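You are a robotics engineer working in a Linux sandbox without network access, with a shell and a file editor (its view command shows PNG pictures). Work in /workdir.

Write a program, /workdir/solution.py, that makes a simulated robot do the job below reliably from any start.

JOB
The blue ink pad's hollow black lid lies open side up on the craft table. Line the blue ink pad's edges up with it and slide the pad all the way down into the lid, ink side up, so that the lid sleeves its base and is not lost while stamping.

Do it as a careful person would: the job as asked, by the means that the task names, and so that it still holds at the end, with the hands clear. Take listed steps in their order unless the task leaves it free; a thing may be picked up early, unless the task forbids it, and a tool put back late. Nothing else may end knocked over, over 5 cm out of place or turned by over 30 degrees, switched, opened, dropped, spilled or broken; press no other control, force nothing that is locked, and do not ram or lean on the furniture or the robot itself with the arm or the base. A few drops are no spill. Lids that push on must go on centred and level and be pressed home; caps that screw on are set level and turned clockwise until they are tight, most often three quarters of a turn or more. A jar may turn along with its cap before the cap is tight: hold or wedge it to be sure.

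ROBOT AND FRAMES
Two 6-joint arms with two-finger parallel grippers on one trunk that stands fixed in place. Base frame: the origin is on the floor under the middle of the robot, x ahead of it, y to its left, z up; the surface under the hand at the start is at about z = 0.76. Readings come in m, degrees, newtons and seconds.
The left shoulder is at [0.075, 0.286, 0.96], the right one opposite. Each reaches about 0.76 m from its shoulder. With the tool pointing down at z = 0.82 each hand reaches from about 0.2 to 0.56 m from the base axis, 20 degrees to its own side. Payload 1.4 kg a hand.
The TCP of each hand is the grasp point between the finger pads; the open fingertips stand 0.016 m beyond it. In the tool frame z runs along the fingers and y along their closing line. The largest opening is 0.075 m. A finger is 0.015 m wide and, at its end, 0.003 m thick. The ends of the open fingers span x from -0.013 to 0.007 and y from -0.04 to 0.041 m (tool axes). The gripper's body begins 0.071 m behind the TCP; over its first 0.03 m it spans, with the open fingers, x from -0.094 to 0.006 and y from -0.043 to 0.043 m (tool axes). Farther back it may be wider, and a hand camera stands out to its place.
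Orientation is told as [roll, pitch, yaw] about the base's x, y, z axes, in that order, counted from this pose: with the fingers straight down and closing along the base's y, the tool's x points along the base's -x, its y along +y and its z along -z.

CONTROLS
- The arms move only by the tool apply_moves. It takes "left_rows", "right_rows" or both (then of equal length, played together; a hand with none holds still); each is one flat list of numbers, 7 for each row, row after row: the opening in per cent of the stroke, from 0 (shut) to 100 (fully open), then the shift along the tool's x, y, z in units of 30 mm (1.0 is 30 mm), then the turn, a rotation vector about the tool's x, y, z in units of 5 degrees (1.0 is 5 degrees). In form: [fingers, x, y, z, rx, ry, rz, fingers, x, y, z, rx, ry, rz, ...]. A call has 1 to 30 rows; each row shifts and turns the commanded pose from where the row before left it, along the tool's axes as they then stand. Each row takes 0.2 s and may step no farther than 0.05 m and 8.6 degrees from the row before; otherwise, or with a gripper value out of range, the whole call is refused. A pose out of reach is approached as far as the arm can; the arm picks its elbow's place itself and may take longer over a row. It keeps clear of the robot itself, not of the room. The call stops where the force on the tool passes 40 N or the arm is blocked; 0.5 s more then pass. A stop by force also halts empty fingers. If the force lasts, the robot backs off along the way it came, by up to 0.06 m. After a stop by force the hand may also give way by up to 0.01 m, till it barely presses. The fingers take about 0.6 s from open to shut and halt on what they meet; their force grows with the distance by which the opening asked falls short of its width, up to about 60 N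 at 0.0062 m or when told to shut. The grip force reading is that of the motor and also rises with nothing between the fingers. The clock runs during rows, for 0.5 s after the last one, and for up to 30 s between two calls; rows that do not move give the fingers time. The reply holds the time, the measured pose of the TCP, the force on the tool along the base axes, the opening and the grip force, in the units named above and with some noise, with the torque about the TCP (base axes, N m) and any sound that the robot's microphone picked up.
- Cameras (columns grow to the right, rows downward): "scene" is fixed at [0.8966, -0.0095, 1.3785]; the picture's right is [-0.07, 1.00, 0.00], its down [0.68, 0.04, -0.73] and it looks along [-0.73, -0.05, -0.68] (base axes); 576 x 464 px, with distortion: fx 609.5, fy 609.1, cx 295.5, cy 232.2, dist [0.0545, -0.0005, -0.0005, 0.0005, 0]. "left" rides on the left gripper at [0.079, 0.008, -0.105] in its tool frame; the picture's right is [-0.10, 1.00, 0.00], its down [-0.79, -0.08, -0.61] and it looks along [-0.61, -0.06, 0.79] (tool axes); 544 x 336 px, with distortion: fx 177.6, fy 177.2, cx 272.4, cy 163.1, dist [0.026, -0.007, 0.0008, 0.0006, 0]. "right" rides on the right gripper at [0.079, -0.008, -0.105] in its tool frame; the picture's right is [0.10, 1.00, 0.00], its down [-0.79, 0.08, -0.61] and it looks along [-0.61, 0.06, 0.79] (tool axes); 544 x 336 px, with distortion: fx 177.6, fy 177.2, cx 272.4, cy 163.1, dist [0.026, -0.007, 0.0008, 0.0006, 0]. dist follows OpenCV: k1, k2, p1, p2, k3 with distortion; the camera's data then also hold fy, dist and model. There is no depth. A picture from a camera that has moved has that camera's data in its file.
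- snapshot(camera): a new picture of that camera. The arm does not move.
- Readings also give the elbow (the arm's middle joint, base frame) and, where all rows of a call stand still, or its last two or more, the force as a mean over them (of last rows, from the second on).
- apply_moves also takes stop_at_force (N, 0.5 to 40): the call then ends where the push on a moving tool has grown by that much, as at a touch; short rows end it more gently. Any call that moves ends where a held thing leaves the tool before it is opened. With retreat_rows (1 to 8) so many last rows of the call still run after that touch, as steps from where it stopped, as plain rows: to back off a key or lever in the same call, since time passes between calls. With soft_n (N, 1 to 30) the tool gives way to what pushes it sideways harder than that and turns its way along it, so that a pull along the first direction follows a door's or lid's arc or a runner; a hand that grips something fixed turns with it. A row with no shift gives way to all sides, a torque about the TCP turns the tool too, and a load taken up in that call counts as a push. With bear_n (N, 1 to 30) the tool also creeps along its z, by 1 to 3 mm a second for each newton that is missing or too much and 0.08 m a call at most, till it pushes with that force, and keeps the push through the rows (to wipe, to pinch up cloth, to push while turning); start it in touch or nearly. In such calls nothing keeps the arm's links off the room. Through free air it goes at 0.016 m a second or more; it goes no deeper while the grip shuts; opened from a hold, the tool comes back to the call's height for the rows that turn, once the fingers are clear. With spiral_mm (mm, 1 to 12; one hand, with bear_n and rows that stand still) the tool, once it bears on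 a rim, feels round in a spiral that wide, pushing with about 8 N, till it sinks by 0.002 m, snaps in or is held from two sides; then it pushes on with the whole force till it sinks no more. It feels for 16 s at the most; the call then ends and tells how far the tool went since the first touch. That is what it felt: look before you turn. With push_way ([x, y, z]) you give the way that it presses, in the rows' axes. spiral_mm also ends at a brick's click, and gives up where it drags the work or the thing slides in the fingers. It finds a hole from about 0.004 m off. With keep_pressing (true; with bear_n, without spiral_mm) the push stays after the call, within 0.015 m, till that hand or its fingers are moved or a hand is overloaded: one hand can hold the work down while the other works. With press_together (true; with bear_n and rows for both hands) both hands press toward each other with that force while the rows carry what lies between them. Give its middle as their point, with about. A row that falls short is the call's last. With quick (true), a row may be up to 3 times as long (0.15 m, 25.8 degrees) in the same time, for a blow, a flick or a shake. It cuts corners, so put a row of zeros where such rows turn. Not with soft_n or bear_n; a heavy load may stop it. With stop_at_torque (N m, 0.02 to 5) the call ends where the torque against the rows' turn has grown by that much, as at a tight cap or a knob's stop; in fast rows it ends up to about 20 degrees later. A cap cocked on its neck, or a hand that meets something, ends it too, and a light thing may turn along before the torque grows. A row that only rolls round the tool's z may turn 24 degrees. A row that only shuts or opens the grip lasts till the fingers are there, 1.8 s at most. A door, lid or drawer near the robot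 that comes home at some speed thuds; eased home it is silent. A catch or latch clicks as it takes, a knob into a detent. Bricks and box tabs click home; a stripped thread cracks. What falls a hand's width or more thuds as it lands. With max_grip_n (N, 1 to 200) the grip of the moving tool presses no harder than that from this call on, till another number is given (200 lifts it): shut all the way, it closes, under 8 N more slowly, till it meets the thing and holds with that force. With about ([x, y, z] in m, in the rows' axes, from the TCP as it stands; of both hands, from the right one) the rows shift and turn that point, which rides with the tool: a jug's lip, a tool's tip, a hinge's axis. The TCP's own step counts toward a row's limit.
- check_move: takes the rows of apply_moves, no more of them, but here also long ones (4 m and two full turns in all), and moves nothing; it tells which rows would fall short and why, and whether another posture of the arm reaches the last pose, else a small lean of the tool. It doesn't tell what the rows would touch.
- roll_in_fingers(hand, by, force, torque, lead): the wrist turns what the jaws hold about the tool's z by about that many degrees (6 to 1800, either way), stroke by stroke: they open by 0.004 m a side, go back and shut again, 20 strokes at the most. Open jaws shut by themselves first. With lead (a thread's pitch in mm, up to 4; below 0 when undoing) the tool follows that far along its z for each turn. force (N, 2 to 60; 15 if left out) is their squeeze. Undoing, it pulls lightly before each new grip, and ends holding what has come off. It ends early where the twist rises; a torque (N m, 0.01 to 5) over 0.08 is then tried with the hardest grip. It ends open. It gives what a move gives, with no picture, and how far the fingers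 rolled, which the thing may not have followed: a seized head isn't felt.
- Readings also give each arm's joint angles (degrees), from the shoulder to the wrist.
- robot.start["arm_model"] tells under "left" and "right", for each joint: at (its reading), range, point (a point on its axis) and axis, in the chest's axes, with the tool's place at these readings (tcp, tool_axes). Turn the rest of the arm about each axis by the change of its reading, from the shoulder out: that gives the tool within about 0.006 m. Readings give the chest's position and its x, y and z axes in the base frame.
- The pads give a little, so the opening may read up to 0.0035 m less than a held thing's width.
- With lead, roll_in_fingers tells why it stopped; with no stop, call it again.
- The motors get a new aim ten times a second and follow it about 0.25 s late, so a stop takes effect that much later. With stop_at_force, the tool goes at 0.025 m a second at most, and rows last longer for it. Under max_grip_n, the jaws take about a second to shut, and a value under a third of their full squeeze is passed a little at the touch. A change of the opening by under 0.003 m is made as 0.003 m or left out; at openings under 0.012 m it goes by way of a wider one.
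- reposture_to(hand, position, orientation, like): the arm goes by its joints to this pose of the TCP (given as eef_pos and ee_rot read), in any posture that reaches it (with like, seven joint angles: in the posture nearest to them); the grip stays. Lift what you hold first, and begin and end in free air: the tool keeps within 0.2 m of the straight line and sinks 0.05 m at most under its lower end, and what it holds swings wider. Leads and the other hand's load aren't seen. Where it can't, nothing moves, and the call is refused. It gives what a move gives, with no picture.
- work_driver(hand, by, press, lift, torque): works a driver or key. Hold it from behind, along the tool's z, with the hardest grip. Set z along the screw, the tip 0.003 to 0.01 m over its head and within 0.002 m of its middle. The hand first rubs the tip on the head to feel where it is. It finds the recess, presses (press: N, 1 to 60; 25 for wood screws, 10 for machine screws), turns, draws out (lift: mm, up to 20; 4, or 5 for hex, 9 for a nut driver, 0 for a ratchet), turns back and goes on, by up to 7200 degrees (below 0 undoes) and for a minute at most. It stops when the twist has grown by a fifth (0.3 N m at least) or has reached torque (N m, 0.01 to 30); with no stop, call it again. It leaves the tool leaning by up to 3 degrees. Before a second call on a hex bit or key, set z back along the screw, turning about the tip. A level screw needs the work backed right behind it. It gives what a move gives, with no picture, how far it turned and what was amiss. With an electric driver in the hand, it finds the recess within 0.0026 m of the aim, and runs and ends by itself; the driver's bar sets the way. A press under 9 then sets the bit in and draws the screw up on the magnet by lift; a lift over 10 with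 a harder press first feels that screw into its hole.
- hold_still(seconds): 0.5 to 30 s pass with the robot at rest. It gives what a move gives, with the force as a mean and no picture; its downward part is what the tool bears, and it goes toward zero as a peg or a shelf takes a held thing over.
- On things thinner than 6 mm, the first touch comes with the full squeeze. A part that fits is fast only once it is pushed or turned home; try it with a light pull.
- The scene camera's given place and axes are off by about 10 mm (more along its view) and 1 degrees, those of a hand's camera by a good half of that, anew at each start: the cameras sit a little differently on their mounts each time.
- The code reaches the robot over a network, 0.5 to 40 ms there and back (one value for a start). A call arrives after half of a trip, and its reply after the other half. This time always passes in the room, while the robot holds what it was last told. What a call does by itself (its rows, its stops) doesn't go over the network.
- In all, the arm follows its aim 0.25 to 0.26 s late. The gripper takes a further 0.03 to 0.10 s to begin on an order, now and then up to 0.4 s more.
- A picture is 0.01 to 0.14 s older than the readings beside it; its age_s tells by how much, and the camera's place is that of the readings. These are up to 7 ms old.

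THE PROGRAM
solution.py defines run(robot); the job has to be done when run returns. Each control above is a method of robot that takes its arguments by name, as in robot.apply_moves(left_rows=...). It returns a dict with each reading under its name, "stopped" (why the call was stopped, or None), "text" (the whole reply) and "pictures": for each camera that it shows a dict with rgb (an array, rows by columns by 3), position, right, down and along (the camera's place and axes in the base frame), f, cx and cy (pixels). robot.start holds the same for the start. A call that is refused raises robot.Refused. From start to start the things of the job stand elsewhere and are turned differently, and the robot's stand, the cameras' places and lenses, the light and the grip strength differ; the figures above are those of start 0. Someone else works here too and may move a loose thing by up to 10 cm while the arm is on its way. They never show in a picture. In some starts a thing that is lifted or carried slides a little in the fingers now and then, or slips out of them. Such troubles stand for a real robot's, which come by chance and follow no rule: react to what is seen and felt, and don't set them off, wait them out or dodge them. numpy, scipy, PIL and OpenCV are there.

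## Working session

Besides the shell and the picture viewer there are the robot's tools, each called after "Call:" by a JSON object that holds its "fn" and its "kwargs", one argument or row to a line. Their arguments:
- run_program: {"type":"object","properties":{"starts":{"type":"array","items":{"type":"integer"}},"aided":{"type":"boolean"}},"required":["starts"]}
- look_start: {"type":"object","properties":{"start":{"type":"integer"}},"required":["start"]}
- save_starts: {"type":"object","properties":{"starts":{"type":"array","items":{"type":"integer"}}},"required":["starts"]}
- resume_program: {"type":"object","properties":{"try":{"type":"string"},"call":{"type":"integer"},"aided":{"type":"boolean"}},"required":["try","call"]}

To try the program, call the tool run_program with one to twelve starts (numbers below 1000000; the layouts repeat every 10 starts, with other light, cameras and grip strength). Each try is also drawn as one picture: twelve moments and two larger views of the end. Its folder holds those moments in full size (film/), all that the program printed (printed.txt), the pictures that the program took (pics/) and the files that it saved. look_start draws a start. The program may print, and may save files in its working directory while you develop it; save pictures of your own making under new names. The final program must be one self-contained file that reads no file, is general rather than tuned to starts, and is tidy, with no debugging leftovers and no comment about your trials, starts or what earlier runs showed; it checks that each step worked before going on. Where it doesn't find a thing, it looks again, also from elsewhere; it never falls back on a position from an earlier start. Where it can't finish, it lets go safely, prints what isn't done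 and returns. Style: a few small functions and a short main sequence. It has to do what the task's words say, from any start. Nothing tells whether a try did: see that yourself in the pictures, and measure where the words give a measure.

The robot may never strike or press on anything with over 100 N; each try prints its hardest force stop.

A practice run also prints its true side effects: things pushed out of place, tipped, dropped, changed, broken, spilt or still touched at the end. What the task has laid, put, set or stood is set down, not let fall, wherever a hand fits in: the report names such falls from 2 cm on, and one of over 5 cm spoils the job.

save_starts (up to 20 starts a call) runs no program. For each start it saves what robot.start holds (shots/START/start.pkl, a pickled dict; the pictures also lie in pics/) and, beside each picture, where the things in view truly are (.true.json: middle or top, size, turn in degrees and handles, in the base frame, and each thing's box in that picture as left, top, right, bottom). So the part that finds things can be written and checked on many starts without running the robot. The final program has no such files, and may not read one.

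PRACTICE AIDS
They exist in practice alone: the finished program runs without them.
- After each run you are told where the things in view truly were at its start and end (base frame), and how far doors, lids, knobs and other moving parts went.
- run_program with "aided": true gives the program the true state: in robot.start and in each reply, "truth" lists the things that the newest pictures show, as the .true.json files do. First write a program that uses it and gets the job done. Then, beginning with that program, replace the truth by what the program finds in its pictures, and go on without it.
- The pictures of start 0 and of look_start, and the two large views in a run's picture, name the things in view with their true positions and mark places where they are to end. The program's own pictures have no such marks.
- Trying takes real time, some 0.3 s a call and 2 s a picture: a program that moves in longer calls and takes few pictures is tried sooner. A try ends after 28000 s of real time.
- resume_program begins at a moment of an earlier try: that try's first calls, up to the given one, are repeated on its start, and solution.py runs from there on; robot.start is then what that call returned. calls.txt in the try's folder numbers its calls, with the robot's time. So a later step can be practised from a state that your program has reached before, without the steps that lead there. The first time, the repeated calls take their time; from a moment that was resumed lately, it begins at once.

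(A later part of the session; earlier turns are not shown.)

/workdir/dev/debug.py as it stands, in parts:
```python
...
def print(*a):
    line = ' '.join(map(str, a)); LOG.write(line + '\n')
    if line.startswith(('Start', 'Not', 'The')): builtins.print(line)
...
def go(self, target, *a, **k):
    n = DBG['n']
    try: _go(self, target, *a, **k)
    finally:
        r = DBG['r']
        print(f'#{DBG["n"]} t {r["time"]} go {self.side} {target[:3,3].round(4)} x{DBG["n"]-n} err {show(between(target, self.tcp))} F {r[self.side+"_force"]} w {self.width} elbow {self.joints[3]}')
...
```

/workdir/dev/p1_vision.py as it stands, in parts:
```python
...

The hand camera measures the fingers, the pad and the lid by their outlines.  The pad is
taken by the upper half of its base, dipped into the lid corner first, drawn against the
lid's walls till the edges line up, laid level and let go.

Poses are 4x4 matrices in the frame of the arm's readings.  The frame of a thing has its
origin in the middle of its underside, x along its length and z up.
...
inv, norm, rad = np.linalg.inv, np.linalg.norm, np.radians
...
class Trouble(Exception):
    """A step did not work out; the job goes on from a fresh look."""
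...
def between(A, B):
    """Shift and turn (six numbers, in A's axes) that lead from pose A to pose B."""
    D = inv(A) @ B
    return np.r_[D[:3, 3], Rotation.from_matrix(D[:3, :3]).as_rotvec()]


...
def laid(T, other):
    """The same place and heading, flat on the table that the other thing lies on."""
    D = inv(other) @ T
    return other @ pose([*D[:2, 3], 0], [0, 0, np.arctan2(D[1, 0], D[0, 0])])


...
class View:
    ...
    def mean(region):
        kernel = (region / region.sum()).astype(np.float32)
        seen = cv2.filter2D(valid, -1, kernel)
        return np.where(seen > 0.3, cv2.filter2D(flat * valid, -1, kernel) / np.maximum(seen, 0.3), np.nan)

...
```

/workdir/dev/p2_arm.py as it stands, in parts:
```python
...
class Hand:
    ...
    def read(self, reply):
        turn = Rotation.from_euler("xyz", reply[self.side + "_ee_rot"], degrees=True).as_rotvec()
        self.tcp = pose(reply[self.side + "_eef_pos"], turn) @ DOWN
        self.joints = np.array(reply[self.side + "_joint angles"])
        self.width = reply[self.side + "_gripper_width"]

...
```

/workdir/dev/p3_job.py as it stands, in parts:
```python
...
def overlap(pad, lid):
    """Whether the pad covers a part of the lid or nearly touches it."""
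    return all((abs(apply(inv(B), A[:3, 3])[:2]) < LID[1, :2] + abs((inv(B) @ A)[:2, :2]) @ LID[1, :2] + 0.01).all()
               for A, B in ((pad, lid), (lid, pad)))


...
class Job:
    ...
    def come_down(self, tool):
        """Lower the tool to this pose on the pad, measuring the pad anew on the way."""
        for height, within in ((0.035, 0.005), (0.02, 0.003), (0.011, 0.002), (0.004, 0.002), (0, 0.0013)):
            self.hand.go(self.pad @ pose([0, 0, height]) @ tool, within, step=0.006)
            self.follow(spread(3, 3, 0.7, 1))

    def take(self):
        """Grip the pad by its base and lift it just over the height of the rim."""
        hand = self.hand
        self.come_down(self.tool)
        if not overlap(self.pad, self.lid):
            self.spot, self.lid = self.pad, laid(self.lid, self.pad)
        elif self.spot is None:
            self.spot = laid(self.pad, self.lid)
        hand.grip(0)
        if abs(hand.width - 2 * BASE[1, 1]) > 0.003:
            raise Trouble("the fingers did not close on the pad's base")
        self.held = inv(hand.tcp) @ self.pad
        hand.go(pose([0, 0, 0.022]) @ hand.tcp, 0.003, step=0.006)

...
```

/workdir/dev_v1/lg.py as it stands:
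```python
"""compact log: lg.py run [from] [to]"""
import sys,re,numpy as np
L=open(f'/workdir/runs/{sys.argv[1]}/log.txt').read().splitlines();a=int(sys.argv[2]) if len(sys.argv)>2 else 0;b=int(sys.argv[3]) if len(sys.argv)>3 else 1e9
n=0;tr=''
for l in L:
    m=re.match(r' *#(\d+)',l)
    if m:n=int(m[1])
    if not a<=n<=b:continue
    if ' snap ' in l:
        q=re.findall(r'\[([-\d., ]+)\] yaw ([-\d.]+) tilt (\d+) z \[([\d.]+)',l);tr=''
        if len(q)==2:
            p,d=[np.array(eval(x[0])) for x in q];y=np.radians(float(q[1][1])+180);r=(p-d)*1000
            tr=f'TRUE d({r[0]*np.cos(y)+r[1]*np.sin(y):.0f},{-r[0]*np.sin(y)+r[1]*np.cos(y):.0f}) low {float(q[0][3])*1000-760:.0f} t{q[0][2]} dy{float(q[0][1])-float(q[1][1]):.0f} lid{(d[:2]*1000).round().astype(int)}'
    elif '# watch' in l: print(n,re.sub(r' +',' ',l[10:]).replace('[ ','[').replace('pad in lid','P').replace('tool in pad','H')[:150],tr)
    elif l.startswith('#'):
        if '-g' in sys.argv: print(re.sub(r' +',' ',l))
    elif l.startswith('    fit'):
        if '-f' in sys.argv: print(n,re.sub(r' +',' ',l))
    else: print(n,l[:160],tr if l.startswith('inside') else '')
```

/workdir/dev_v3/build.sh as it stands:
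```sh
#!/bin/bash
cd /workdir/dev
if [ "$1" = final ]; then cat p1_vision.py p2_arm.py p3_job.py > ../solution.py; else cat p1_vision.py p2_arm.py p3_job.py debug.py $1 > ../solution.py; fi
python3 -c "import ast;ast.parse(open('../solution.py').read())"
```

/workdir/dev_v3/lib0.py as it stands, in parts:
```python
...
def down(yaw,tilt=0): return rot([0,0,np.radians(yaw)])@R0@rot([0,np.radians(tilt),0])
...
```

Call:
{"fn": "run_program", "kwargs": {
  "starts": [33,42,48,99,36],
  "aided": true
}}

```text
start 33: the program ran to its end; ended at 326 s after 336 calls; force stops 0; side effects: none; picture: runs/020_start33/film.png
truly, at the start (base frame, m): ink pad middle [0.41, -0.042, 0.767], turned -135.0 degrees; ink pad lid middle [0.53, 0.05, 0.765], turned -105.0 degrees; fine paint brush middle [0.492, -0.317, 0.763], turned -41.0 degrees; thin paint brush middle [0.5, -0.337, 0.764], turned -38.0 degrees; medium paint brush middle [0.52, -0.33, 0.765], turned -45.0 degrees; thick paint brush middle [0.494, -0.357, 0.766], turned -30.0 degrees; practice card middle [0.601, -0.191, 0.76], turned -131.0 degrees; narrow brush towel middle [0.523, -0.342, 0.76], its own corners [[0.468, -0.234, 0.76], [0.413, -0.291, 0.76], [0.578, -0.45, 0.762], [0.633, -0.392, 0.761]], 100% lying open
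truly, at the end (base frame, m): ink pad middle [0.509, 0.06, 0.768], turned -106.0 degrees; ink pad lid middle [0.509, 0.059, 0.765], turned -105.0 degrees; bottom-edge tape strip middle [0.36, -0.459, 0.764], turned -121.0 degrees; white wax crayon middle [0.418, -0.482, 0.768], turned 48.0 degrees; large craft mat middle [0.41, -0.499, 0.761], turned -133.0 degrees; watercolour card middle [0.419, -0.496, 0.764], turned -121.0 degrees; crimson paint pan middle [0.24, -0.57, 0.766], turned -146.0 degrees; small craft mat middle [0.421, -0.497, 0.762], turned -121.0 degrees; left-edge tape strip middle [0.449, -0.45, 0.764], turned 149.0 degrees; mixing flap middle [0.175, -0.558, 0.771], turned to 180.0 degrees (shut 0.0, open 180.0); right-edge tape strip middle [0.392, -0.543, 0.764], turned 149.0 degrees; dark violet paint pan middle [0.223, -0.582, 0.766], turned -146.0 degrees; teal paint pan middle [0.259, -0.6, 0.766], turned -146.0 degrees; orange pan of yellow paint middle [0.207, -0.592, 0.766], turned -146.0 degrees; ochre paint pan middle [0.242, -0.611, 0.766], turned -146.0 degrees; pink paint pan middle [0.189, -0.605, 0.766], turned -146.0 degrees
truly, parts that move: mixing flap turns from 0 (shut) to 180 (open) degrees: 180 at the start, 180 to 180 on the way, 180 at the end
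The pad is seated in its lid.

start 42: the program ran to its end; ended at 100 s after 100 calls; force stops 0; side effects: none; picture: runs/020_start42/film.png
truly, at the start (base frame, m): ink pad middle [0.41, 0.028, 0.767], turned -135.0 degrees; ink pad lid middle [0.53, 0.12, 0.765], turned -105.0 degrees; fine paint brush middle [0.492, -0.246, 0.763], turned -41.0 degrees; thin paint brush middle [0.5, -0.266, 0.764], turned -38.0 degrees; medium paint brush middle [0.52, -0.259, 0.765], turned -45.0 degrees; thick paint brush middle [0.494, -0.286, 0.766], turned -30.0 degrees; narrow brush towel middle [0.523, -0.271, 0.76], its own corners [[0.468, -0.163, 0.76], [0.413, -0.22, 0.76], [0.578, -0.379, 0.762], [0.633, -0.322, 0.761]], 100% lying open; bottom-edge tape strip middle [0.36, -0.388, 0.764], turned -121.0 degrees; practice card middle [0.601, -0.12, 0.76], turned -131.0 degrees; left-edge tape strip middle [0.449, -0.379, 0.764], turned 149.0 degrees; white wax crayon middle [0.418, -0.411, 0.768], turned 48.0 degrees
truly, at the end (base frame, m): ink pad middle [0.531, 0.12, 0.768], turned -105.0 degrees; ink pad lid middle [0.53, 0.12, 0.765], turned -105.0 degrees; bottom-edge tape strip middle [0.36, -0.388, 0.764], turned -121.0 degrees; crimson paint pan middle [0.24, -0.499, 0.766], turned -146.0 degrees; dark violet paint pan middle [0.223, -0.511, 0.766], turned -146.0 degrees; mixing flap middle [0.175, -0.487, 0.771], turned to 180.0 degrees (shut 0.0, open 180.0); teal paint pan middle [0.259, -0.529, 0.766], turned -146.0 degrees; white wax crayon middle [0.418, -0.411, 0.768], turned 48.0 degrees; right-edge tape strip middle [0.392, -0.472, 0.764], turned 149.0 degrees; orange pan of yellow paint middle [0.207, -0.522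, 0.766], turned -146.0 degrees; large craft mat middle [0.41, -0.428, 0.761], turned -133.0 degrees; ochre paint pan middle [0.242, -0.54, 0.766], turned -146.0 degrees; watercolour card middle [0.419, -0.425, 0.764], turned -121.0 degrees; small craft mat middle [0.421, -0.427, 0.762], turned -121.0 degrees; blue paint pan middle [0.228, -0.55, 0.766], turned -146.0 degrees; watercolour tin middle [0.211, -0.54, 0.766], turned -146.0 degrees
truly, parts that move: mixing flap turns from 0 (shut) to 180 (open) degrees: 180 at the start, 180 to 180 on the way, 180 at the end; watercolour tin lid turns from 0 (shut) to 180 (open) degrees: 180 at the start, 180 to 180 on the way, 180 at the end
Starting over: the left arm was stopped: stopped in row 3 (left hand): the held thing left the tool; the commanded pose is now the measured one.
The pad is seated in its lid.

start 48: the program ran to its end; ended at 87 s after 84 calls; force stops 0; side effects: none; picture: runs/020_start48/film.png
truly, at the start (base frame, m): ink pad middle [0.445, -0.148, 0.767], turned -135.0 degrees; ink pad lid middle [0.566, -0.057, 0.765], turned -105.0 degrees; fine paint brush middle [0.527, -0.423, 0.763], turned -41.0 degrees; thin paint brush middle [0.535, -0.443, 0.764], turned -38.0 degrees; practice card middle [0.636, -0.297, 0.76], turned -131.0 degrees; medium paint brush middle [0.555, -0.436, 0.765], turned -45.0 degrees; thick paint brush middle [0.529, -0.463, 0.766], turned -30.0 degrees; narrow brush towel middle [0.558, -0.448, 0.76], its own corners [[0.503, -0.34, 0.76], [0.448, -0.397, 0.76], [0.613, -0.556, 0.762], [0.668, -0.498, 0.761]], 100% lying open; bottom-edge tape strip middle [0.396, -0.565, 0.764], turned -121.0 degrees; left-edge tape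 strip middle [0.484, -0.556, 0.764], turned 149.0 degrees; flat greeting card middle [0.721, -0.184, 0.76], turned -138.0 degrees; white wax crayon middle [0.453, -0.588, 0.768], turned 48.0 degrees; watercolour card middle [0.455, -0.602, 0.764], turned -121.0 degrees; small craft mat middle [0.456, -0.603, 0.762], turned -121.0 degrees; large craft mat middle [0.446, -0.605, 0.761], turned -133.0 degrees
truly, at the end (base frame, m): ink pad middle [0.565, -0.059, 0.768], turned -105.0 degrees; ink pad lid middle [0.565, -0.058, 0.765], turned -105.0 degrees; bottom-edge tape strip middle [0.396, -0.565, 0.764], turned -121.0 degrees; fine paint brush middle [0.527, -0.423, 0.763], turned -41.0 degrees; white wax crayon middle [0.453, -0.588, 0.768], turned 48.0 degrees; left-edge tape strip middle [0.484, -0.556, 0.764], turned 149.0 degrees; thin paint brush middle [0.535, -0.443, 0.764], turned -38.0 degrees; thick paint brush middle [0.529, -0.463, 0.766], turned -30.0 degrees; large craft mat middle [0.446, -0.605, 0.761], turned -133.0 degrees; watercolour card middle [0.455, -0.602, 0.764], turned -121.0 degrees; small craft mat middle [0.456, -0.603, 0.762], turned -121.0 degrees; mixing flap middle [0.21, -0.664, 0.771], turned to 180.0 degrees (shut 0.0, open 180.0); medium paint brush middle [0.555, -0.436, 0.765], turned -45.0 degrees; crimson paint pan middle [0.276, -0.676, 0.766], turned -146.0 degrees; narrow brush towel middle [0.558, -0.448, 0.76], its own corners [[0.503, -0.34, 0.76], [0.448, -0.397, 0.76], [0.613, -0.556, 0.762], [0.668, -0.498, 0.761]], 100% lying open; right-edge tape strip middle [0.427, -0.649, 0.764], turned 149.0 degrees
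truly, parts that move: mixing flap turns from 0 (shut) to 180 (open) degrees: 180 at the start, 180 to 180 on the way, 180 at the end
The pad is seated in its lid.

start 99: the program ran to its end; ended at 137 s after 111 calls; force stops 0; side effects: none; picture: runs/020_start99/film.png
truly, at the start (base frame, m): ink pad middle [0.516, 0.064, 0.767], turned -135.0 degrees; ink pad lid middle [0.636, 0.156, 0.765], turned -105.0 degrees; fine paint brush middle [0.598, -0.211, 0.763], turned -41.0 degrees; bottom-edge tape strip middle [0.466, -0.353, 0.764], turned -121.0 degrees; thin paint brush middle [0.606, -0.231, 0.764], turned -38.0 degrees; thick paint brush middle [0.6, -0.251, 0.766], turned -30.0 degrees; medium paint brush middle [0.626, -0.224, 0.765], turned -45.0 degrees
truly, at the end (base frame, m): ink pad middle [0.597, 0.177, 0.768], turned -105.0 degrees; ink pad lid middle [0.598, 0.177, 0.765], turned -105.0 degrees; mixing flap middle [0.281, -0.452, 0.771], turned to 180.0 degrees (shut 0.0, open 180.0); dark violet paint pan middle [0.329, -0.476, 0.766], turned -146.0 degrees; crimson paint pan middle [0.346, -0.464, 0.766], turned -146.0 degrees; orange pan of yellow paint middle [0.313, -0.486, 0.766], turned -146.0 degrees; pink paint pan middle [0.295, -0.499, 0.766], turned -146.0 degrees; dark indigo paint pan middle [0.281, -0.508, 0.766], turned -146.0 degrees; watercolour tin middle [0.317, -0.505, 0.766], turned -146.0 degrees; brown paint pan middle [0.268, -0.517, 0.766], turned -146.0 degrees; ochre paint pan middle [0.349, -0.505, 0.766], turned -146.0 degrees; teal paint pan middle [0.365, -0.494, 0.766], turned -146.0 degrees; blue paint pan middle [0.334, -0.515, 0.766], turned -146.0 degrees; olive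 pan of lemon paint middle [0.319, -0.525, 0.766], turned -146.0 degrees; red paint pan middle [0.305, -0.534, 0.766], turned -146.0 degrees; dark green paint pan middle [0.289, -0.545, 0.766], turned -146.0 degrees
truly, parts that move: mixing flap turns from 0 (shut) to 180 (open) degrees: 180 at the start, 180 to 180 on the way, 180 at the end; watercolour tin lid turns from 0 (shut) to 180 (open) degrees: 180 at the start, 180 to 180 on the way, 180 at the end
Starting over: the lid is not to be seen.
The pad is seated in its lid.

start 36: the program ran to its end; ended at 135 s after 125 calls; force stops 0; side effects: none; picture: runs/020_start36/film.png
truly, at the start (base frame, m): ink pad middle [0.375, -0.007, 0.767], turned -135.0 degrees; ink pad lid middle [0.495, 0.085, 0.765], turned -105.0 degrees; fine paint brush middle [0.457, -0.282, 0.763], turned -41.0 degrees; thin paint brush middle [0.465, -0.302, 0.764], turned -38.0 degrees; medium paint brush middle [0.484, -0.295, 0.765], turned -45.0 degrees; practice card middle [0.566, -0.156, 0.76], turned -131.0 degrees; thick paint brush middle [0.458, -0.321, 0.766], turned -30.0 degrees; narrow brush towel middle [0.488, -0.306, 0.76], its own corners [[0.433, -0.198, 0.76], [0.378, -0.256, 0.76], [0.543, -0.414, 0.762], [0.598, -0.357, 0.761]], 100% lying open; bottom-edge tape strip middle [0.325, -0.424, 0.764], turned -121.0 degrees; left-edge tape strip middle [0.414, -0.415, 0.764], turned 149.0 degrees; flat greeting card middle [0.651, -0.042, 0.76], turned -138.0 degrees; white wax crayon middle [0.382, -0.446, 0.768], turned 48.0 degrees; watercolour card middle [0.384, -0.46, 0.764], turned -121.0 degrees; small craft mat middle [0.385, -0.462, 0.762], turned -121.0 degrees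; large craft mat middle [0.375, -0.464, 0.761], turned -133.0 degrees; sketching pencil middle [0.643, -0.318, 0.763], turned -53.0 degrees
truly, at the end (base frame, m): ink pad middle [0.493, 0.085, 0.768], turned -105.0 degrees; ink pad lid middle [0.493, 0.084, 0.765], turned -105.0 degrees; bottom-edge tape strip middle [0.325, -0.424, 0.764], turned -121.0 degrees; white wax crayon middle [0.382, -0.446, 0.768], turned 48.0 degrees; large craft mat middle [0.375, -0.464, 0.761], turned -133.0 degrees; watercolour card middle [0.384, -0.46, 0.764], turned -121.0 degrees; small craft mat middle [0.385, -0.462, 0.762], turned -121.0 degrees; right-edge tape strip middle [0.357, -0.508, 0.764], turned 149.0 degrees; left-edge tape strip middle [0.414, -0.415, 0.764], turned 149.0 degrees; crimson paint pan middle [0.205, -0.535, 0.766], turned -146.0 degrees; teal paint pan middle [0.223, -0.564, 0.766], turned -146.0 degrees; mixing flap middle [0.139, -0.523, 0.771], turned to 180.0 degrees (shut 0.0, open 180.0); ochre paint pan middle [0.207, -0.575, 0.766], turned -146.0 degrees; top-edge tape strip middle [0.443, -0.496, 0.764], turned -121.0 degrees; thick paint brush middle [0.458, -0.321, 0.766], turned -30.0 degrees; watercolour tin middle [0.175, -0.576, 0.766], turned -146.0 degrees
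truly, parts that move: mixing flap turns from 0 (shut) to 180 (open) degrees: 180 at the start, 180 to 180 on the way, 180 at the end
Starting over: the pad is not where it was.
Starting over: the left arm was stopped: stopped in row 4 (left hand): the held thing left the tool; the commanded pose is now the measured one.
The pad is seated in its lid.
```

```bash
cd /workdir; for s in 99 33; do echo == $s; python3 dev/lg.py 020_start$s 2>&1 | grep -v "grip 100" | cut -c1-190 | awk '!/choose/ || !(c++%2)' | head -58; done
```

```text
== 99
3 choose True left [514.1  44.7 750.7] [  -1.1   -3.2 -134.4] [633.7 138.  746.1] [  -1.1   -2.4 -104.6] [  0.   0. -21.] [0. 0. 0.] 
27 grip 0 0.0673 35.7 
32 True gaps [10.1 -79.7] depth -10.6 lean 0 P [8.2 -82.8 35.5] [17.7 -4.5 0.3] H [-0.2 0.7 -21. ] [-0.1 -0.1 0.1] TRUE d(-8,84) low 19 t18 dy-1 lid[636 156]
35 True gaps [4.7 -41.6] depth -11.6 lean 0 P [3.1 -44.6 35.2] [16.8 -3.8 0. ] H [-0.3 0.4 -20.8] [-0.3 -0. 0.1] TRUE d(-3,46) low 21 t17 dy0 lid[636 156]
37 True gaps [4.4 -12. ] depth -12.5 lean 0 P [3.1 -15.2 35.7] [17. -3.2 -0.3] H [-0.1 0.6 -20.7] [-0.3 -0. -0. ] TRUE d(-3,17) low 22 t17 dy0 lid[636 156]
39 True gaps [4.9 4.3] depth -9.0 lean 0 P [3.4 1.3 32.2] [16.6 -3.4 -0. ] H [-0.2 0.2 -20.7] [-0.4 -0.1 0.1] TRUE d(-3,0) low 19 t17 dy0 lid[636 156]
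44 True gaps [3.6 4.4] depth -0.1 lean 0 P [1.9 1.4 24.1] [16.3 -4.5 0. ] H [-0.5 -0. -24.1] [-0.3 1. -0. ] TRUE d(-2,-1) low 10 t17 dy-1 lid[636 156]
44 BAD release -7.0 -39.0 -1.0 
50 Starting over: the lid is not to be seen. 
62 choose True left [516.   52.8 762.7] [   0.3   -3.7 -136.6] [595.5 158.  745.2] [  -1.2   -2.4 -105. ] [  0.   0. -21.] [0. 0. 0.] 
82 grip 0 0.0673 34.8 
88 True gaps [20.8 -84.3] depth 3.1 lean 0 P [18.9 -84.5 16.1] [6.7 -5.2 1.1] H [-1. 0.1 -21.5] [-0.1 -0.1 -0.1] TRUE d(-19,85) low 5 t9 dy1 lid[599 176]
91 True gaps [5.5 -40.8] depth -15.4 lean 0 P [3.9 -42. 33.6] [7.6 -3.6 0.5] H [-1. 0.2 -21.5] [-0.2 -0.1 -0.1] TRUE d(-3,43) low 23 t9 dy0 lid[599 176]
93 True gaps [4.7 -13.7] depth -9.5 lean 0 P [3.5 -15.5 27.2] [6.7 -3.6 -0.2] H [-0.7 0.4 -21.6] [-0.2 -0.1 -0.1] TRUE d(-3,17) low 18 t8 dy-1 lid[599 176]
95 True gaps [4.8 2.9] depth -8.0 lean 0 P [3.6 1.4 25.3] [6.3 -3.4 -0. ] H [-0.9 0. -21.8] [-0.2 -0.2 -0.1] TRUE d(-4,-0) low 17 t7 dy-1 lid[599 176]
98 True gaps [4.6 3.7] depth -3.5 lean 0 P [3.4 2.1 20.6] [6. -3.4 -0.1] H [-1. 0.6 -22. ] [-0.2 -0.1 -0. ] TRUE d(-3,-1) low 12 t7 dy-1 lid[599 176]
98 room 8.4 
100 True gaps [4.1 4.6] depth 4.8 lean 0 P [3.1 3.7 12.8] [6.3 -3.8 0.1] H [-1. -0.1 -21.5] [-0.3 0.3 -0. ] TRUE d(-3,-2) low 4 t8 dy-1 lid[599 176]
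102 True gaps [0.2 0.1] depth 6.4 lean 0 P [-0.8 -0.6 10.8] [5.5 -3.9 0.1] H [-0.8 1.1 -21.2] [-0.3 0.3 -0.1] TRUE d(1,1) low 3 t7 dy0 lid[598 177]
105 choose False left [603.5 173.6 763.3] [-1.8 -1.2 73.7] [600.7 173.8 760.9] [-2.3 -0.9 73.4] [ -0.2   4.2 -21.7] [ 12.4 -11.6  89.4] 
108 inside True [0.3 1.  1.7] [-0.1 -0.1  0.1] t 131.5 TRUE d(-0,1) low 1 t0 dy0 lid[598 177]
111 The pad is seated in its lid. 
== 33
3 choose True left [390.8 -50.7 774. ] [ 0.1  1.9 45.9] [515.   45.3 776. ] [ 0.6  0.7 75.7] [  0.   0. -21.] [0. 0. 0.] 
23 grip 0 0.0672 35.0 
30 True gaps [1.6 -74.8] depth -17.8 lean 0 P [-0.3 75.3 34.9] [-6.8 -2.9 -1.1] H [0.2 -0.3 -20. ] [-0.1 -0.3 0.2] TRUE d(-2,75) low 28 t7 dy-1 lid[530  50]
33 True gaps [3.8 -39. ] depth -14.8 lean 0 P [2.6 40.9 32.7] [-7.5 -3.3 0.3] H [-0.3 -0.7 -19.8] [-0.1 -0.3 0.1] TRUE d(1,41) low 25 t8 dy1 lid[530  50]
35 True gaps [2. -14.3] depth -7.9 lean 0 P [0.7 15.9 25.4] [-6.4 -3.6 0.1] H [-0.1 -0.3 -19.9] [-0.1 -0.3 0.1] TRUE d(-0,16) low 18 t7 dy0 lid[530  50]
37 True gaps [3.7 4.6] depth -8.8 lean 0 P [2.6 -2.9 26.4] [-6.5 -3.6 0.2] H [-0.2 -0.5 -20.2] [-0.1 -0.2 0.1] TRUE d(2,-3) low 19 t7 dy0 lid[530  50]
41 True gaps [5.3 2.9] depth -2.8 lean 0 P [3.9 -1.6 20.2] [-6.4 -3.5 -0.2] H [-0.4 -0.4 -19.8] [-0.2 -0.4 0.1] TRUE d(2,-1) low 13 t7 dy0 lid[530  50]
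41 BAD release 34.0 31.0 -1.0 
44 True gaps [33.5 31.4] depth -3.2 lean 0 P [31.8 -30.5 20.9] [-6.4 -3.7 -0.6] H [-0.3 -0.6 -19.8] [-0.2 -0.4 0.2] TRUE d(31,-30) low 14 t7 dy-1 lid[530  50]
46 True gaps [33.4 32.3] depth -4.1 lean 0 P [31.7 -31.4 22. ] [-6.6 -3.9 -0.7] H [-0. -0.3 -20.1] [-0.2 -0.2 0.2] TRUE d(31,-31) low 15 t7 dy-1 lid[530  50]
49 choose False left [583.7  66.  774.1] [12.1  7.9 72.9] [529.2  46.5 762. ] [-0.9 -0.6 73.2] [ -0.3  12.  -19.2] [ 31.6 -30.2  86. ] 
52 inside False [ 33.9 -44.9   8.5] [13.6 -0.3  0.1] t 57.4 TRUE d(34,-46) low 0 t15 dy0 lid[530  50]
54 inside False [ 34.  -44.9   8.5] [13.6 -0.4  0.2] t 58.7 TRUE d(34,-46) low 0 t15 dy0 lid[530  50]
54 push [0.29 0.96 0.01] 40 
54 grip 0 0.0 11.3 
91 pushed 
93 choose False left [624.5 104.1 770.2] [ 4.4  3.1 63.3] [532.1  44.5 763.7] [-1.  -1.2 73.2] [  0.3   9.1 -20.7] [ 23.9 -25.3  87.7] 
95 inside False [ 80.5 -72.    5.9] [  6.7   0.8 -10.3] t 93.9 TRUE d(80,-72) low 0 t8 dy-10 lid[530  50]
97 inside False [ 80.5 -72.    5.9] [  6.8   0.7 -10.2] t 95.2 TRUE d(80,-72) low 0 t8 dy-10 lid[530  50]
97 push [0.45 0.89 0.02] 40 
97 grip 0 0.0 10.6 
125 pushed 
127 choose False left [638.3 124.5 764.2] [-1.8 -2.5 60.6] [531.8  48.2 760.5] [-1.  -1.6 73.5] [ -0.1   6.3 -21.8] [ 18.8 -18.5  88.5] 
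129 inside False [102.7 -81.    0. ] [ -1.1   0.1 -13. ] t 125.6 TRUE d(102,-80) low 0 t0 dy-13 lid[530  50]
131 inside False [102.7 -81.1  -0. ] [ -1.    0.2 -13.1] t 126.8 TRUE d(102,-80) low 0 t0 dy-13 lid[530  50]
131 push [0.49 0.87 0.02] 40 
131 grip 0 0.0 18.6 
161 pushed 
163 choose False left [663.1 159.  765.5] [-1.5 -2.8 57.9] [531.7  50.6 759.3] [-0.8 -2.2 73.8] [ -0.    8.8 -21.1] [ 26.6 -26.5  87.1] 
168 push [-0.84  0.53 -0.04] 40 
168 grip 0 0.0 11.3 
195 pushed 
197 choose False left [625.9 178.3 764. ] [-1.5 -2.4 56. ] [530.7  49.7 759.4] [-0.7 -2.  73.6] [  0.1   6.3 -21.7] [ 18.6 -18.8  88.6] 
203 push [-0.83  0.56 -0.05] 40 
203 grip 0 0.0 0.2 
239 pushed 
241 choose True left [587.9 195.8 762.3] [   2.7   -2.2 -123.7] [528.8  46.9 759.3] [   1.8   -0.8 -106.8] [  0.   0. -21.] [0. 0. 0.] 
270 grip 0 0.0674 34.3 
276 True gaps [-4.1 -88.1] depth -11.1 lean 0 P [-5.4 -89.4 28.3] [5.4 -3.9 0.1] H [-1.6 1. -15.2] [0.3 -0.4 0. ] TRUE d(6,90) low 22 t6 dy0 lid[530  50]
279 True gaps [9. -41.6] depth -14.0 lean 0 P [7.9 -43.6 32.1] [7.2 -3.7 -0.5] H [-1.7 0.7 -15.1] [0.3 -0.4 -0.1] TRUE d(-8,44) low 25 t7 dy-1 lid[530  50]
281 True gaps [4.8 -12.4] depth -10.2 lean 0 P [3.5 -13.9 27.6] [6.7 -3.3 0. ] H [-1.3 0.8 -15. ] [0.3 -0.3 -0. ] TRUE d(-3,14) low 21 t7 dy0 lid[530  50]
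283 True gaps [3.6 4.5] depth -8.1 lean 0 P [2.3 3. 25.5] [6.8 -3.2 0. ] H [-1.6 0.8 -15.1] [0.3 -0.4 0. ] TRUE d(-1,-2) low 18 t7 dy0 lid[530  50]
287 True gaps [2.5 4.6] depth -4.8 lean 0 P [1.2 3.1 22.2] [6.3 -3.6 -0. ] H [-1.4 0.8 -14.9] [0.2 -0.4 -0.1] TRUE d(-0,-2) low 15 t6 dy0 lid[530  50]
287 room 1.9 
289 True gaps [3. 5.5] depth -2.6 lean 0 P [1.6 4.2 20.3] [6.5 -3.7 0.2] H [-1.4 0.7 -14.8] [0.2 -0.4 -0.1] TRUE d(-1,-3) low 13 t7 dy0 lid[530  50]
291 True gaps [1.8 4.2] depth 6.5 lean 0 P [0.7 3.6 10.8] [6.2 -3.4 0.2] H [-1.6 1. -15.3] [0.2 -0.4 -0.1] TRUE d(1,-3) low 4 t6 dy0 lid[529  50]
293 True gaps [1.4 3.3] depth 6.5 lean 0 P [0.4 2.7 10.8] [6.2 -3.4 0.2] H [-1.5 0.7 -15.2] [0.2 -0.4 -0. ] TRUE d(1,-2) low 4 t6 dy0 lid[528  51]
295 True gaps [1.1 3.1] depth 5.2 lean 0 P [-0. 2.5 11. ] [5.1 -3. 0.3] H [-1.7 1. -14.9] [0.2 -0.4 -0. ] TRUE d(1,-2) low 5 t5 dy0 lid[524  53]
297 True gaps [1.1 3. ] depth 4.8 lean 0 P [-0.1 2.4 11.1] [4.8 -2.8 0.4] H [-1.4 0.7 -15.2] [0.2 -0.4 -0.1] TRUE d(1,-2) low 5 t5 dy0 lid[523  54]
300 choose True left [521.5  48.3 768.8] [-8.2 -4.5 72.9] [523.3  47.7 762.8] [-1.3 -0.4 72.9] [-36.   0. -23.] [0. 0. 0.] 
304 inside False [ 0.5 -3.6  6.2] [-7.6  1.1  0.4] t 289.4 TRUE d(1,-2) low 1 t8 dy0 lid[517  57]
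306 inside False [ 0.3 -4.6  5.3] [-7.9  0.   0.3] t 294.4 TRUE d(1,-2) low 1 t8 dy0 lid[517  57]
306 push [-0.96  0.29 -0.05] 9 
306 grip 0 0.0 11.1 
330 pushed 
332 choose False left [511.5  52.4 765.1] [-2.  -2.  72.6] [518.2  50.  764.3] [-1.8 -2.3 73. ] [  0.1   4.2 -21.7] [ 11.5 -12.1  89.5] 
334 inside True [ 0.6 -1.1  1.1] [-1.1 -0.4 -0.3] t 321.1 TRUE d(1,0) low 1 t0 dy-1 lid[509  59]
336 The pad is seated in its lid. 
```

```bash
cd /workdir; cat > dev/t14.py <<'E'
import pickle,glob,re
exec(open('/workdir/dev/p1_vision.py').read())
np.set_printoptions(suppress=True)
out=[]
for d in sorted(glob.glob('/workdir/runs/01[3-9]_*')+glob.glob('/workdir/runs/02*_*')):
    try: F=pickle.load(open(d+'/fits.pkl','rb'))
    except Exception: continue
    ns=sorted({f['n'] for f in F})
    def best(n,e):
        G=[g for g in F if g['n']==n and g['edges']==e]
        return max(G,key=lambda g:g['agree']*g['share']) if G else None
    for a,b in zip(ns,ns[1:]):
        l=best(b,'lid_edges');p=best(a,'pad_edges')
        if l is None or p is None or abs(l['doubt'][0]-.015)>1e-6 or abs(l['doubt'][2]-.008)>1e-6 or l['share']<.6: continue
        if norm((p['T']-l['T'])[:2,3])<.09: continue
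        e1=(l['guess']-l['T'])[:3,3]*1000; e2=(p['T']-l['T'])[2,3]*1000
        out.append((e1[2],e2)); print(d[-12:],b,e1.round(),round(e2,1),np.degrees(between(l['T'],l['guess'])[3:]).round(1))
out=np.array(out);print(out.mean(0),out.std(0))
E
python3 dev/t14.py
```

```text
/013_start20 26 [-10.   0.   0.] 0.2 [-0.2  0.1 -0.4]
/013_start26 36 [ 2. -4.  6.] -2.6 [-0.5  0.7 -0.3]
/013_start29 68 [12. -6. -0.] -6.2 [0.  1.4 1.9]
/014_start20 44 [-5.  3. -3.] -0.7 [0.4 0.5 0.3]
/014_start20 97 [-2. -4. -2.] -0.7 [ 0.2  0.3 -1.3]
/014_start21 43 [1. 1. 3.] -2.5 [-0.3 -0.   0. ]
/014_start22 25 [ 4. -7.  7.] 0.6 [-0.5  0.7 -0.8]
/014_start23 40 [ 3. -1.  3.] 2.0 [-0.4 -0.5 -0.5]
/014_start26 31 [ 9. -5.  6.] -0.9 [-0.3  0.8 -0.9]
/014_start29 40 [ 5. -7. -3.] -3.6 [-0.1  1.3 -0.4]
s/015_start0 31 [-2.  1. -4.] -2.6 [ 2.8 -1.7  1.5]
s/015_start1 30 [ 4. -4.  0.] -3.3 [-0.4  0.4 -0.1]
/015_start12 37 [ 3. -8.  7.] 0.5 [-0.6  1.  -0.9]
s/015_start4 56 [-0. -5. -1.] -3.6 [ 0.2  0.9 -0.4]
s/015_start6 25 [-2. -4.  3.] -2.3 [-0.6  0.9  0. ]
s/015_start7 41 [-5. -1.  5.] -2.0 [-0.6  0.3 -0.4]
s/015_start9 45 [ 6. -1. -3.] -6.1 [-0.2  1.1  3.7]
s/016_start1 27 [ 4. -5. -0.] -3.6 [-0.4  0.4 -0.1]
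/016_start25 44 [ 3.  0. -4.] 2.4 [ 0.2 -0.5 -0.2]
/016_start28 132 [ 5. -3.  2.] 2.5 [-0.3  0.7 -0.4]
/016_start39 41 [ -1.  -7. -10.] -6.2 [-1.1 -1.8  0.6]
s/016_start4 59 [ 0. -6. -2.] -3.2 [-0.2  1.  -0.6]
/016_start49 89 [20. 27. -3.] -6.1 [0.  1.4 1.7]
/016_start59 37 [-1. -8. -7.] -5.8 [-0.5 -1.2  0. ]
s/016_start9 45 [ 4. -5. -5.] -3.4 [0.5 1.7 4. ]
s/017_start1 29 [ 4. -5. -0.] -3.3 [-0.1  0.4 -0.2]
/017_start31 34 [ 1. -1.  1.] -2.8 [-0.2 -0.1 -0. ]
/017_start38 29 [13. -8.  6.] 3.5 [-0.5  0.9 -0.4]
/017_start49 48 [20. 26. -2.] -6.2 [-0.1  1.   2. ]
/017_start69 51 [ 1. -5. -7.] -5.3 [-0.2 -1.4  0.2]
/017_start79 105 [-1. -8. -8.] -4.6 [-0.5 -1.5 -0.1]
s/018_start1 31 [10. -3. -2.] -5.2 [ 2.7 -1.7  1.9]
/018_start38 43 [20. -7.  7.] 3.1 [-0.8  1.4 -0.6]
/018_start79 44 [18. -5. -8.] -5.2 [-0.5 -1.7 -3.4]
/019_start33 32 [ 7. -2.  3.] 0.3 [-0.1  0.5 -0.5]
/019_start35 30 [-3.  0. -1.] -5.3 [0.2 0.2 0.4]
/019_start40 217 [-4. -3. -1.] -1.8 [ 3.2 -2.7  1.4]
/019_start40 261 [-5. -2. -2.] -2.3 [ 3.5 -2.8  1.5]
/019_start41 31 [ 9.  1. -0.] -7.2 [ 2.6 -2.1  1.8]
/019_start89 39 [ 5. -7. -4.] -4.1 [ 4.2 -1.   1.8]
/020_start33 30 [ 8. -3.  1.] -1.4 [-0.6  0.5 -0.6]
/020_start33 276 [-4.  7. -2.] -3.7 [-0.2 -0.2 -0.1]
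/020_start36 68 [5. 2. 5.] 4.3 [-0.4 -0.9  1.7]
/020_start42 51 [ 5. -5.  9.] 0.8 [-0.8  0.5 -0.6]
/020_start48 29 [20. -6.  2.] -2.3 [ 2.5 -2.8  1.5]
/020_start99 32 [ 1. -5. -6.] -4.1 [-0.6 -1.2  0.1]
/020_start99 88 [ -7. -12. -21.] -2.2 [-1.4 -1.8  1.5]
[-0.75094605 -2.3813217 ] [5.39529797 2.86053953]
```

```bash
cd /workdir; python3 dev/lg.py 020_start33 241 276 -g -f 2>&1 | cut -c1-170 | grep -v "r10\|r20"; grep -h "# watch" runs/01[4-9]*/log.txt runs/02*/log.txt | grep -E "gaps \[ *[-0-9.]+ +-(7|8|9)[0-9]\." | sed 's/.*tool in pad//' | tr -d '[]' | awk '{print $3}' | sort -n | tr '\n' ' '
```

```text
241  fit pad_edges r14 n 213 share 1.00 moved [-0.2 -0.1 2.3] [-2.6 -1.2 3.8]
241  fit lid_edges r14 n 256 share 1.00 moved [-4.7 -2.1 -0.7] [-1.5 -0.8 -1.8]
241 choose True left [587.9 195.8 762.3] [   2.7   -2.2 -123.7] [528.8  46.9 759.3] [   1.8   -0.8 -106.8] [  0.   0. -21.] [0. 0. 0.] 
#242 t 231.5 go left [0.584 0.1965 0.8432] x1 err [-0.2 0.3 -0.1] [ 0. -0.4 -0.4] F [5.6, -1.8, -0.5] w 0.075 elbow 39.7
243  fit pad_edges r4 n 202 share 0.94 moved [ 2.4 -0.3 0.7] [ 0.3 0.3 -0.2]
243 choose True left [586.3 193.9 762.9] [   3.2   -2.3 -123.9] [526.6  45.3 760.7] [   2.7   -2.6 -107. ] [  0.   0. -21.] [0. 0. 0.] 
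#244 t 232.5 go left [0.5818 0.1945 0.8438] x1 err [-0.5 -2. 6.5] [ 1. -0.1 0.1] F [15.2, -3.7, 0.2] w 0.075 elbow 42.8
245  fit pad_edges r4 n 203 share 0.95 moved [0.5 0.1 0.9] [-2.6 0.1 -0. ]
#247 t 235.3 go left [0.585 0.1924 0.8198] x2 err [-0.5 -1.5 3.7] [0.1 0.2 0.3] F [-12.2, 3.1, -0.7] w 0.075 elbow 37.7
248  fit pad_edges r4 n 206 share 0.96 moved [ 0.9 -1.3 -1.2] [ 0.2 -1.5 0.1]
#250 t 237.4 go left [0.5842 0.1936 0.8035] x2 err [ 0.5 -0.2 2.9] [ 0. -0.1 -0. ] F [2.4, -1.9, 0.2] w 0.075 elbow 38.5
251  fit pad_edges r4 n 213 share 1.00 moved [-2.1 -0.9 0.1] [ 0.4 -0.2 0.3]
#253 t 239.5 go left [0.5845 0.196 0.7946] x2 err [ 0.7 1.2 -0.2] [-0.1 -0. 0.1] F [-2.4, 1.4, -0.3] w 0.075 elbow 40.3
254  fit pad_edges r4 n 210 share 0.98 moved [-0.1 -0.5 0.4] [ 0.1 -0. -0. ]
#261 t 245.4 go left [0.5842 0.1963 0.788 ] x7 err [ 1.1 0.7 -3.3] [-0. -0. 0.] F [4.0, -1.7, -0.5] w 0.075 elbow 41.6
262  fit pad_edges r4 n 209 share 0.98 moved [-0.2 -0.3 0.1] [ 0.3 0.1 -0.1]
#269 t 251.5 go left [0.584 0.1966 0.7841] x7 err [-2. -5.9 6.9] [ 0.4 -0.5 -0. ] F [-6.8, 1.5, 1.9] w 0.075 elbow 48.4
270  fit pad_edges r4 n 72 share 0.38 moved [ 0.8 0. -0.6] [-0. 0.1 0.1]
270 grip 0 0.0674 34.3 
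#274 t 256.0 go left [0.5783 0.198 0.7993] x3 err [-1.3 0.5 1. ] [ 0.6 -0.2 0.2] F [-3.2, 1.9, -0.6] w 0.0674 elbow 43.4
#275 t 261.4 go left [0.4439 0.0678 0.8105] x1 err [ 2. -0.2 3.1] [ 0.9 -0.1 -0.1] F [5.3, -3.3, -0.8] w 0.0674 elbow 85.3
276  fit pad_edges r4 n 177 share 0.91 moved [-0.7 -0.7 0. ] [-0. 0. 0.1]
276  fit lid_edges r4 n 32 share 0.21 moved [ 4.3 1.3 -4.3] [-0.3 0.2 0.2]
276 True gaps [-4.1 -88.1] depth -11.1 lean 0 P [-5.4 -89.4 28.3] [5.4 -3.9 0.1] H [-1.6 1. -15.2] [0.3 -0.4 0. ] TRUE d(6,90) low 22 t6 dy0 lid[530  50]
-23.9 -23. -22.7 -22.4 -22.4 -22.3 -22.1 -22. -22. -21.8 -21.8 -21.7 -21.6 -21.6 -21.6 -21.5 -21.5 -21.3 -21.3 -21.3 -21.3 -21.2 -21.2 -21.1 -21.1 -21. -21. -20.8 -20.7 -20.6 -20.6 -20.6 -20.5 -20.4 -20.3 -20.3 -20.3 -20.2 -20.2 -20.2 -20. -20. -20. -19.8 -19.8 -19.6 -19.6 -19.6 -19.3 -19.3 -19.3 -19.3 -19.1 -18.5 -17.9 -15.2 
```

```bash
cd /workdir; python3 - <<'E'
p='dev/p3_job.py';s=open(p).read()
s=s.replace("""        self.come_down(self.tool)
        if not overlap(self.pad, self.lid):
            self.spot, self.lid = self.pad, laid(self.lid, self.pad)
""","""        self.come_down(self.tool)
        if abs(between(self.pad @ self.tool, hand.tcp)[2]) > 0.003:
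            raise Trouble("the fingertips are not level with the pad's base")
        if not overlap(self.pad, self.lid):
            self.spot, self.lid = self.pad, laid(self.lid, self.pad)
            self.lid[2, 3] = self.pad[2, 3]
""")
open(p,'w').write(s)
p='dev/p1_vision.py';s=open(p).read()
s=s.replace("""The hand camera measures the fingers, the pad and the lid by their outlines.  The pad is
taken by the upper half of its base, dipped into the lid corner first, drawn against the
lid's walls till the edges line up, laid level and let go.
""","""The hand camera measures the fingers, the pad and the lid by their outlines.  The pad is
taken by the upper half of its base, dipped into the lid corner first, slid against the
lid's walls till the edges line up, and let down.  A last look tells whether it lies on the
lid's floor; if it does not, it is taken again or slid home with the fingertips.
""")
open(p,'w').write(s)
E
dev/build.sh; cp -r dev dev_v4
```

```text
(no output)
```

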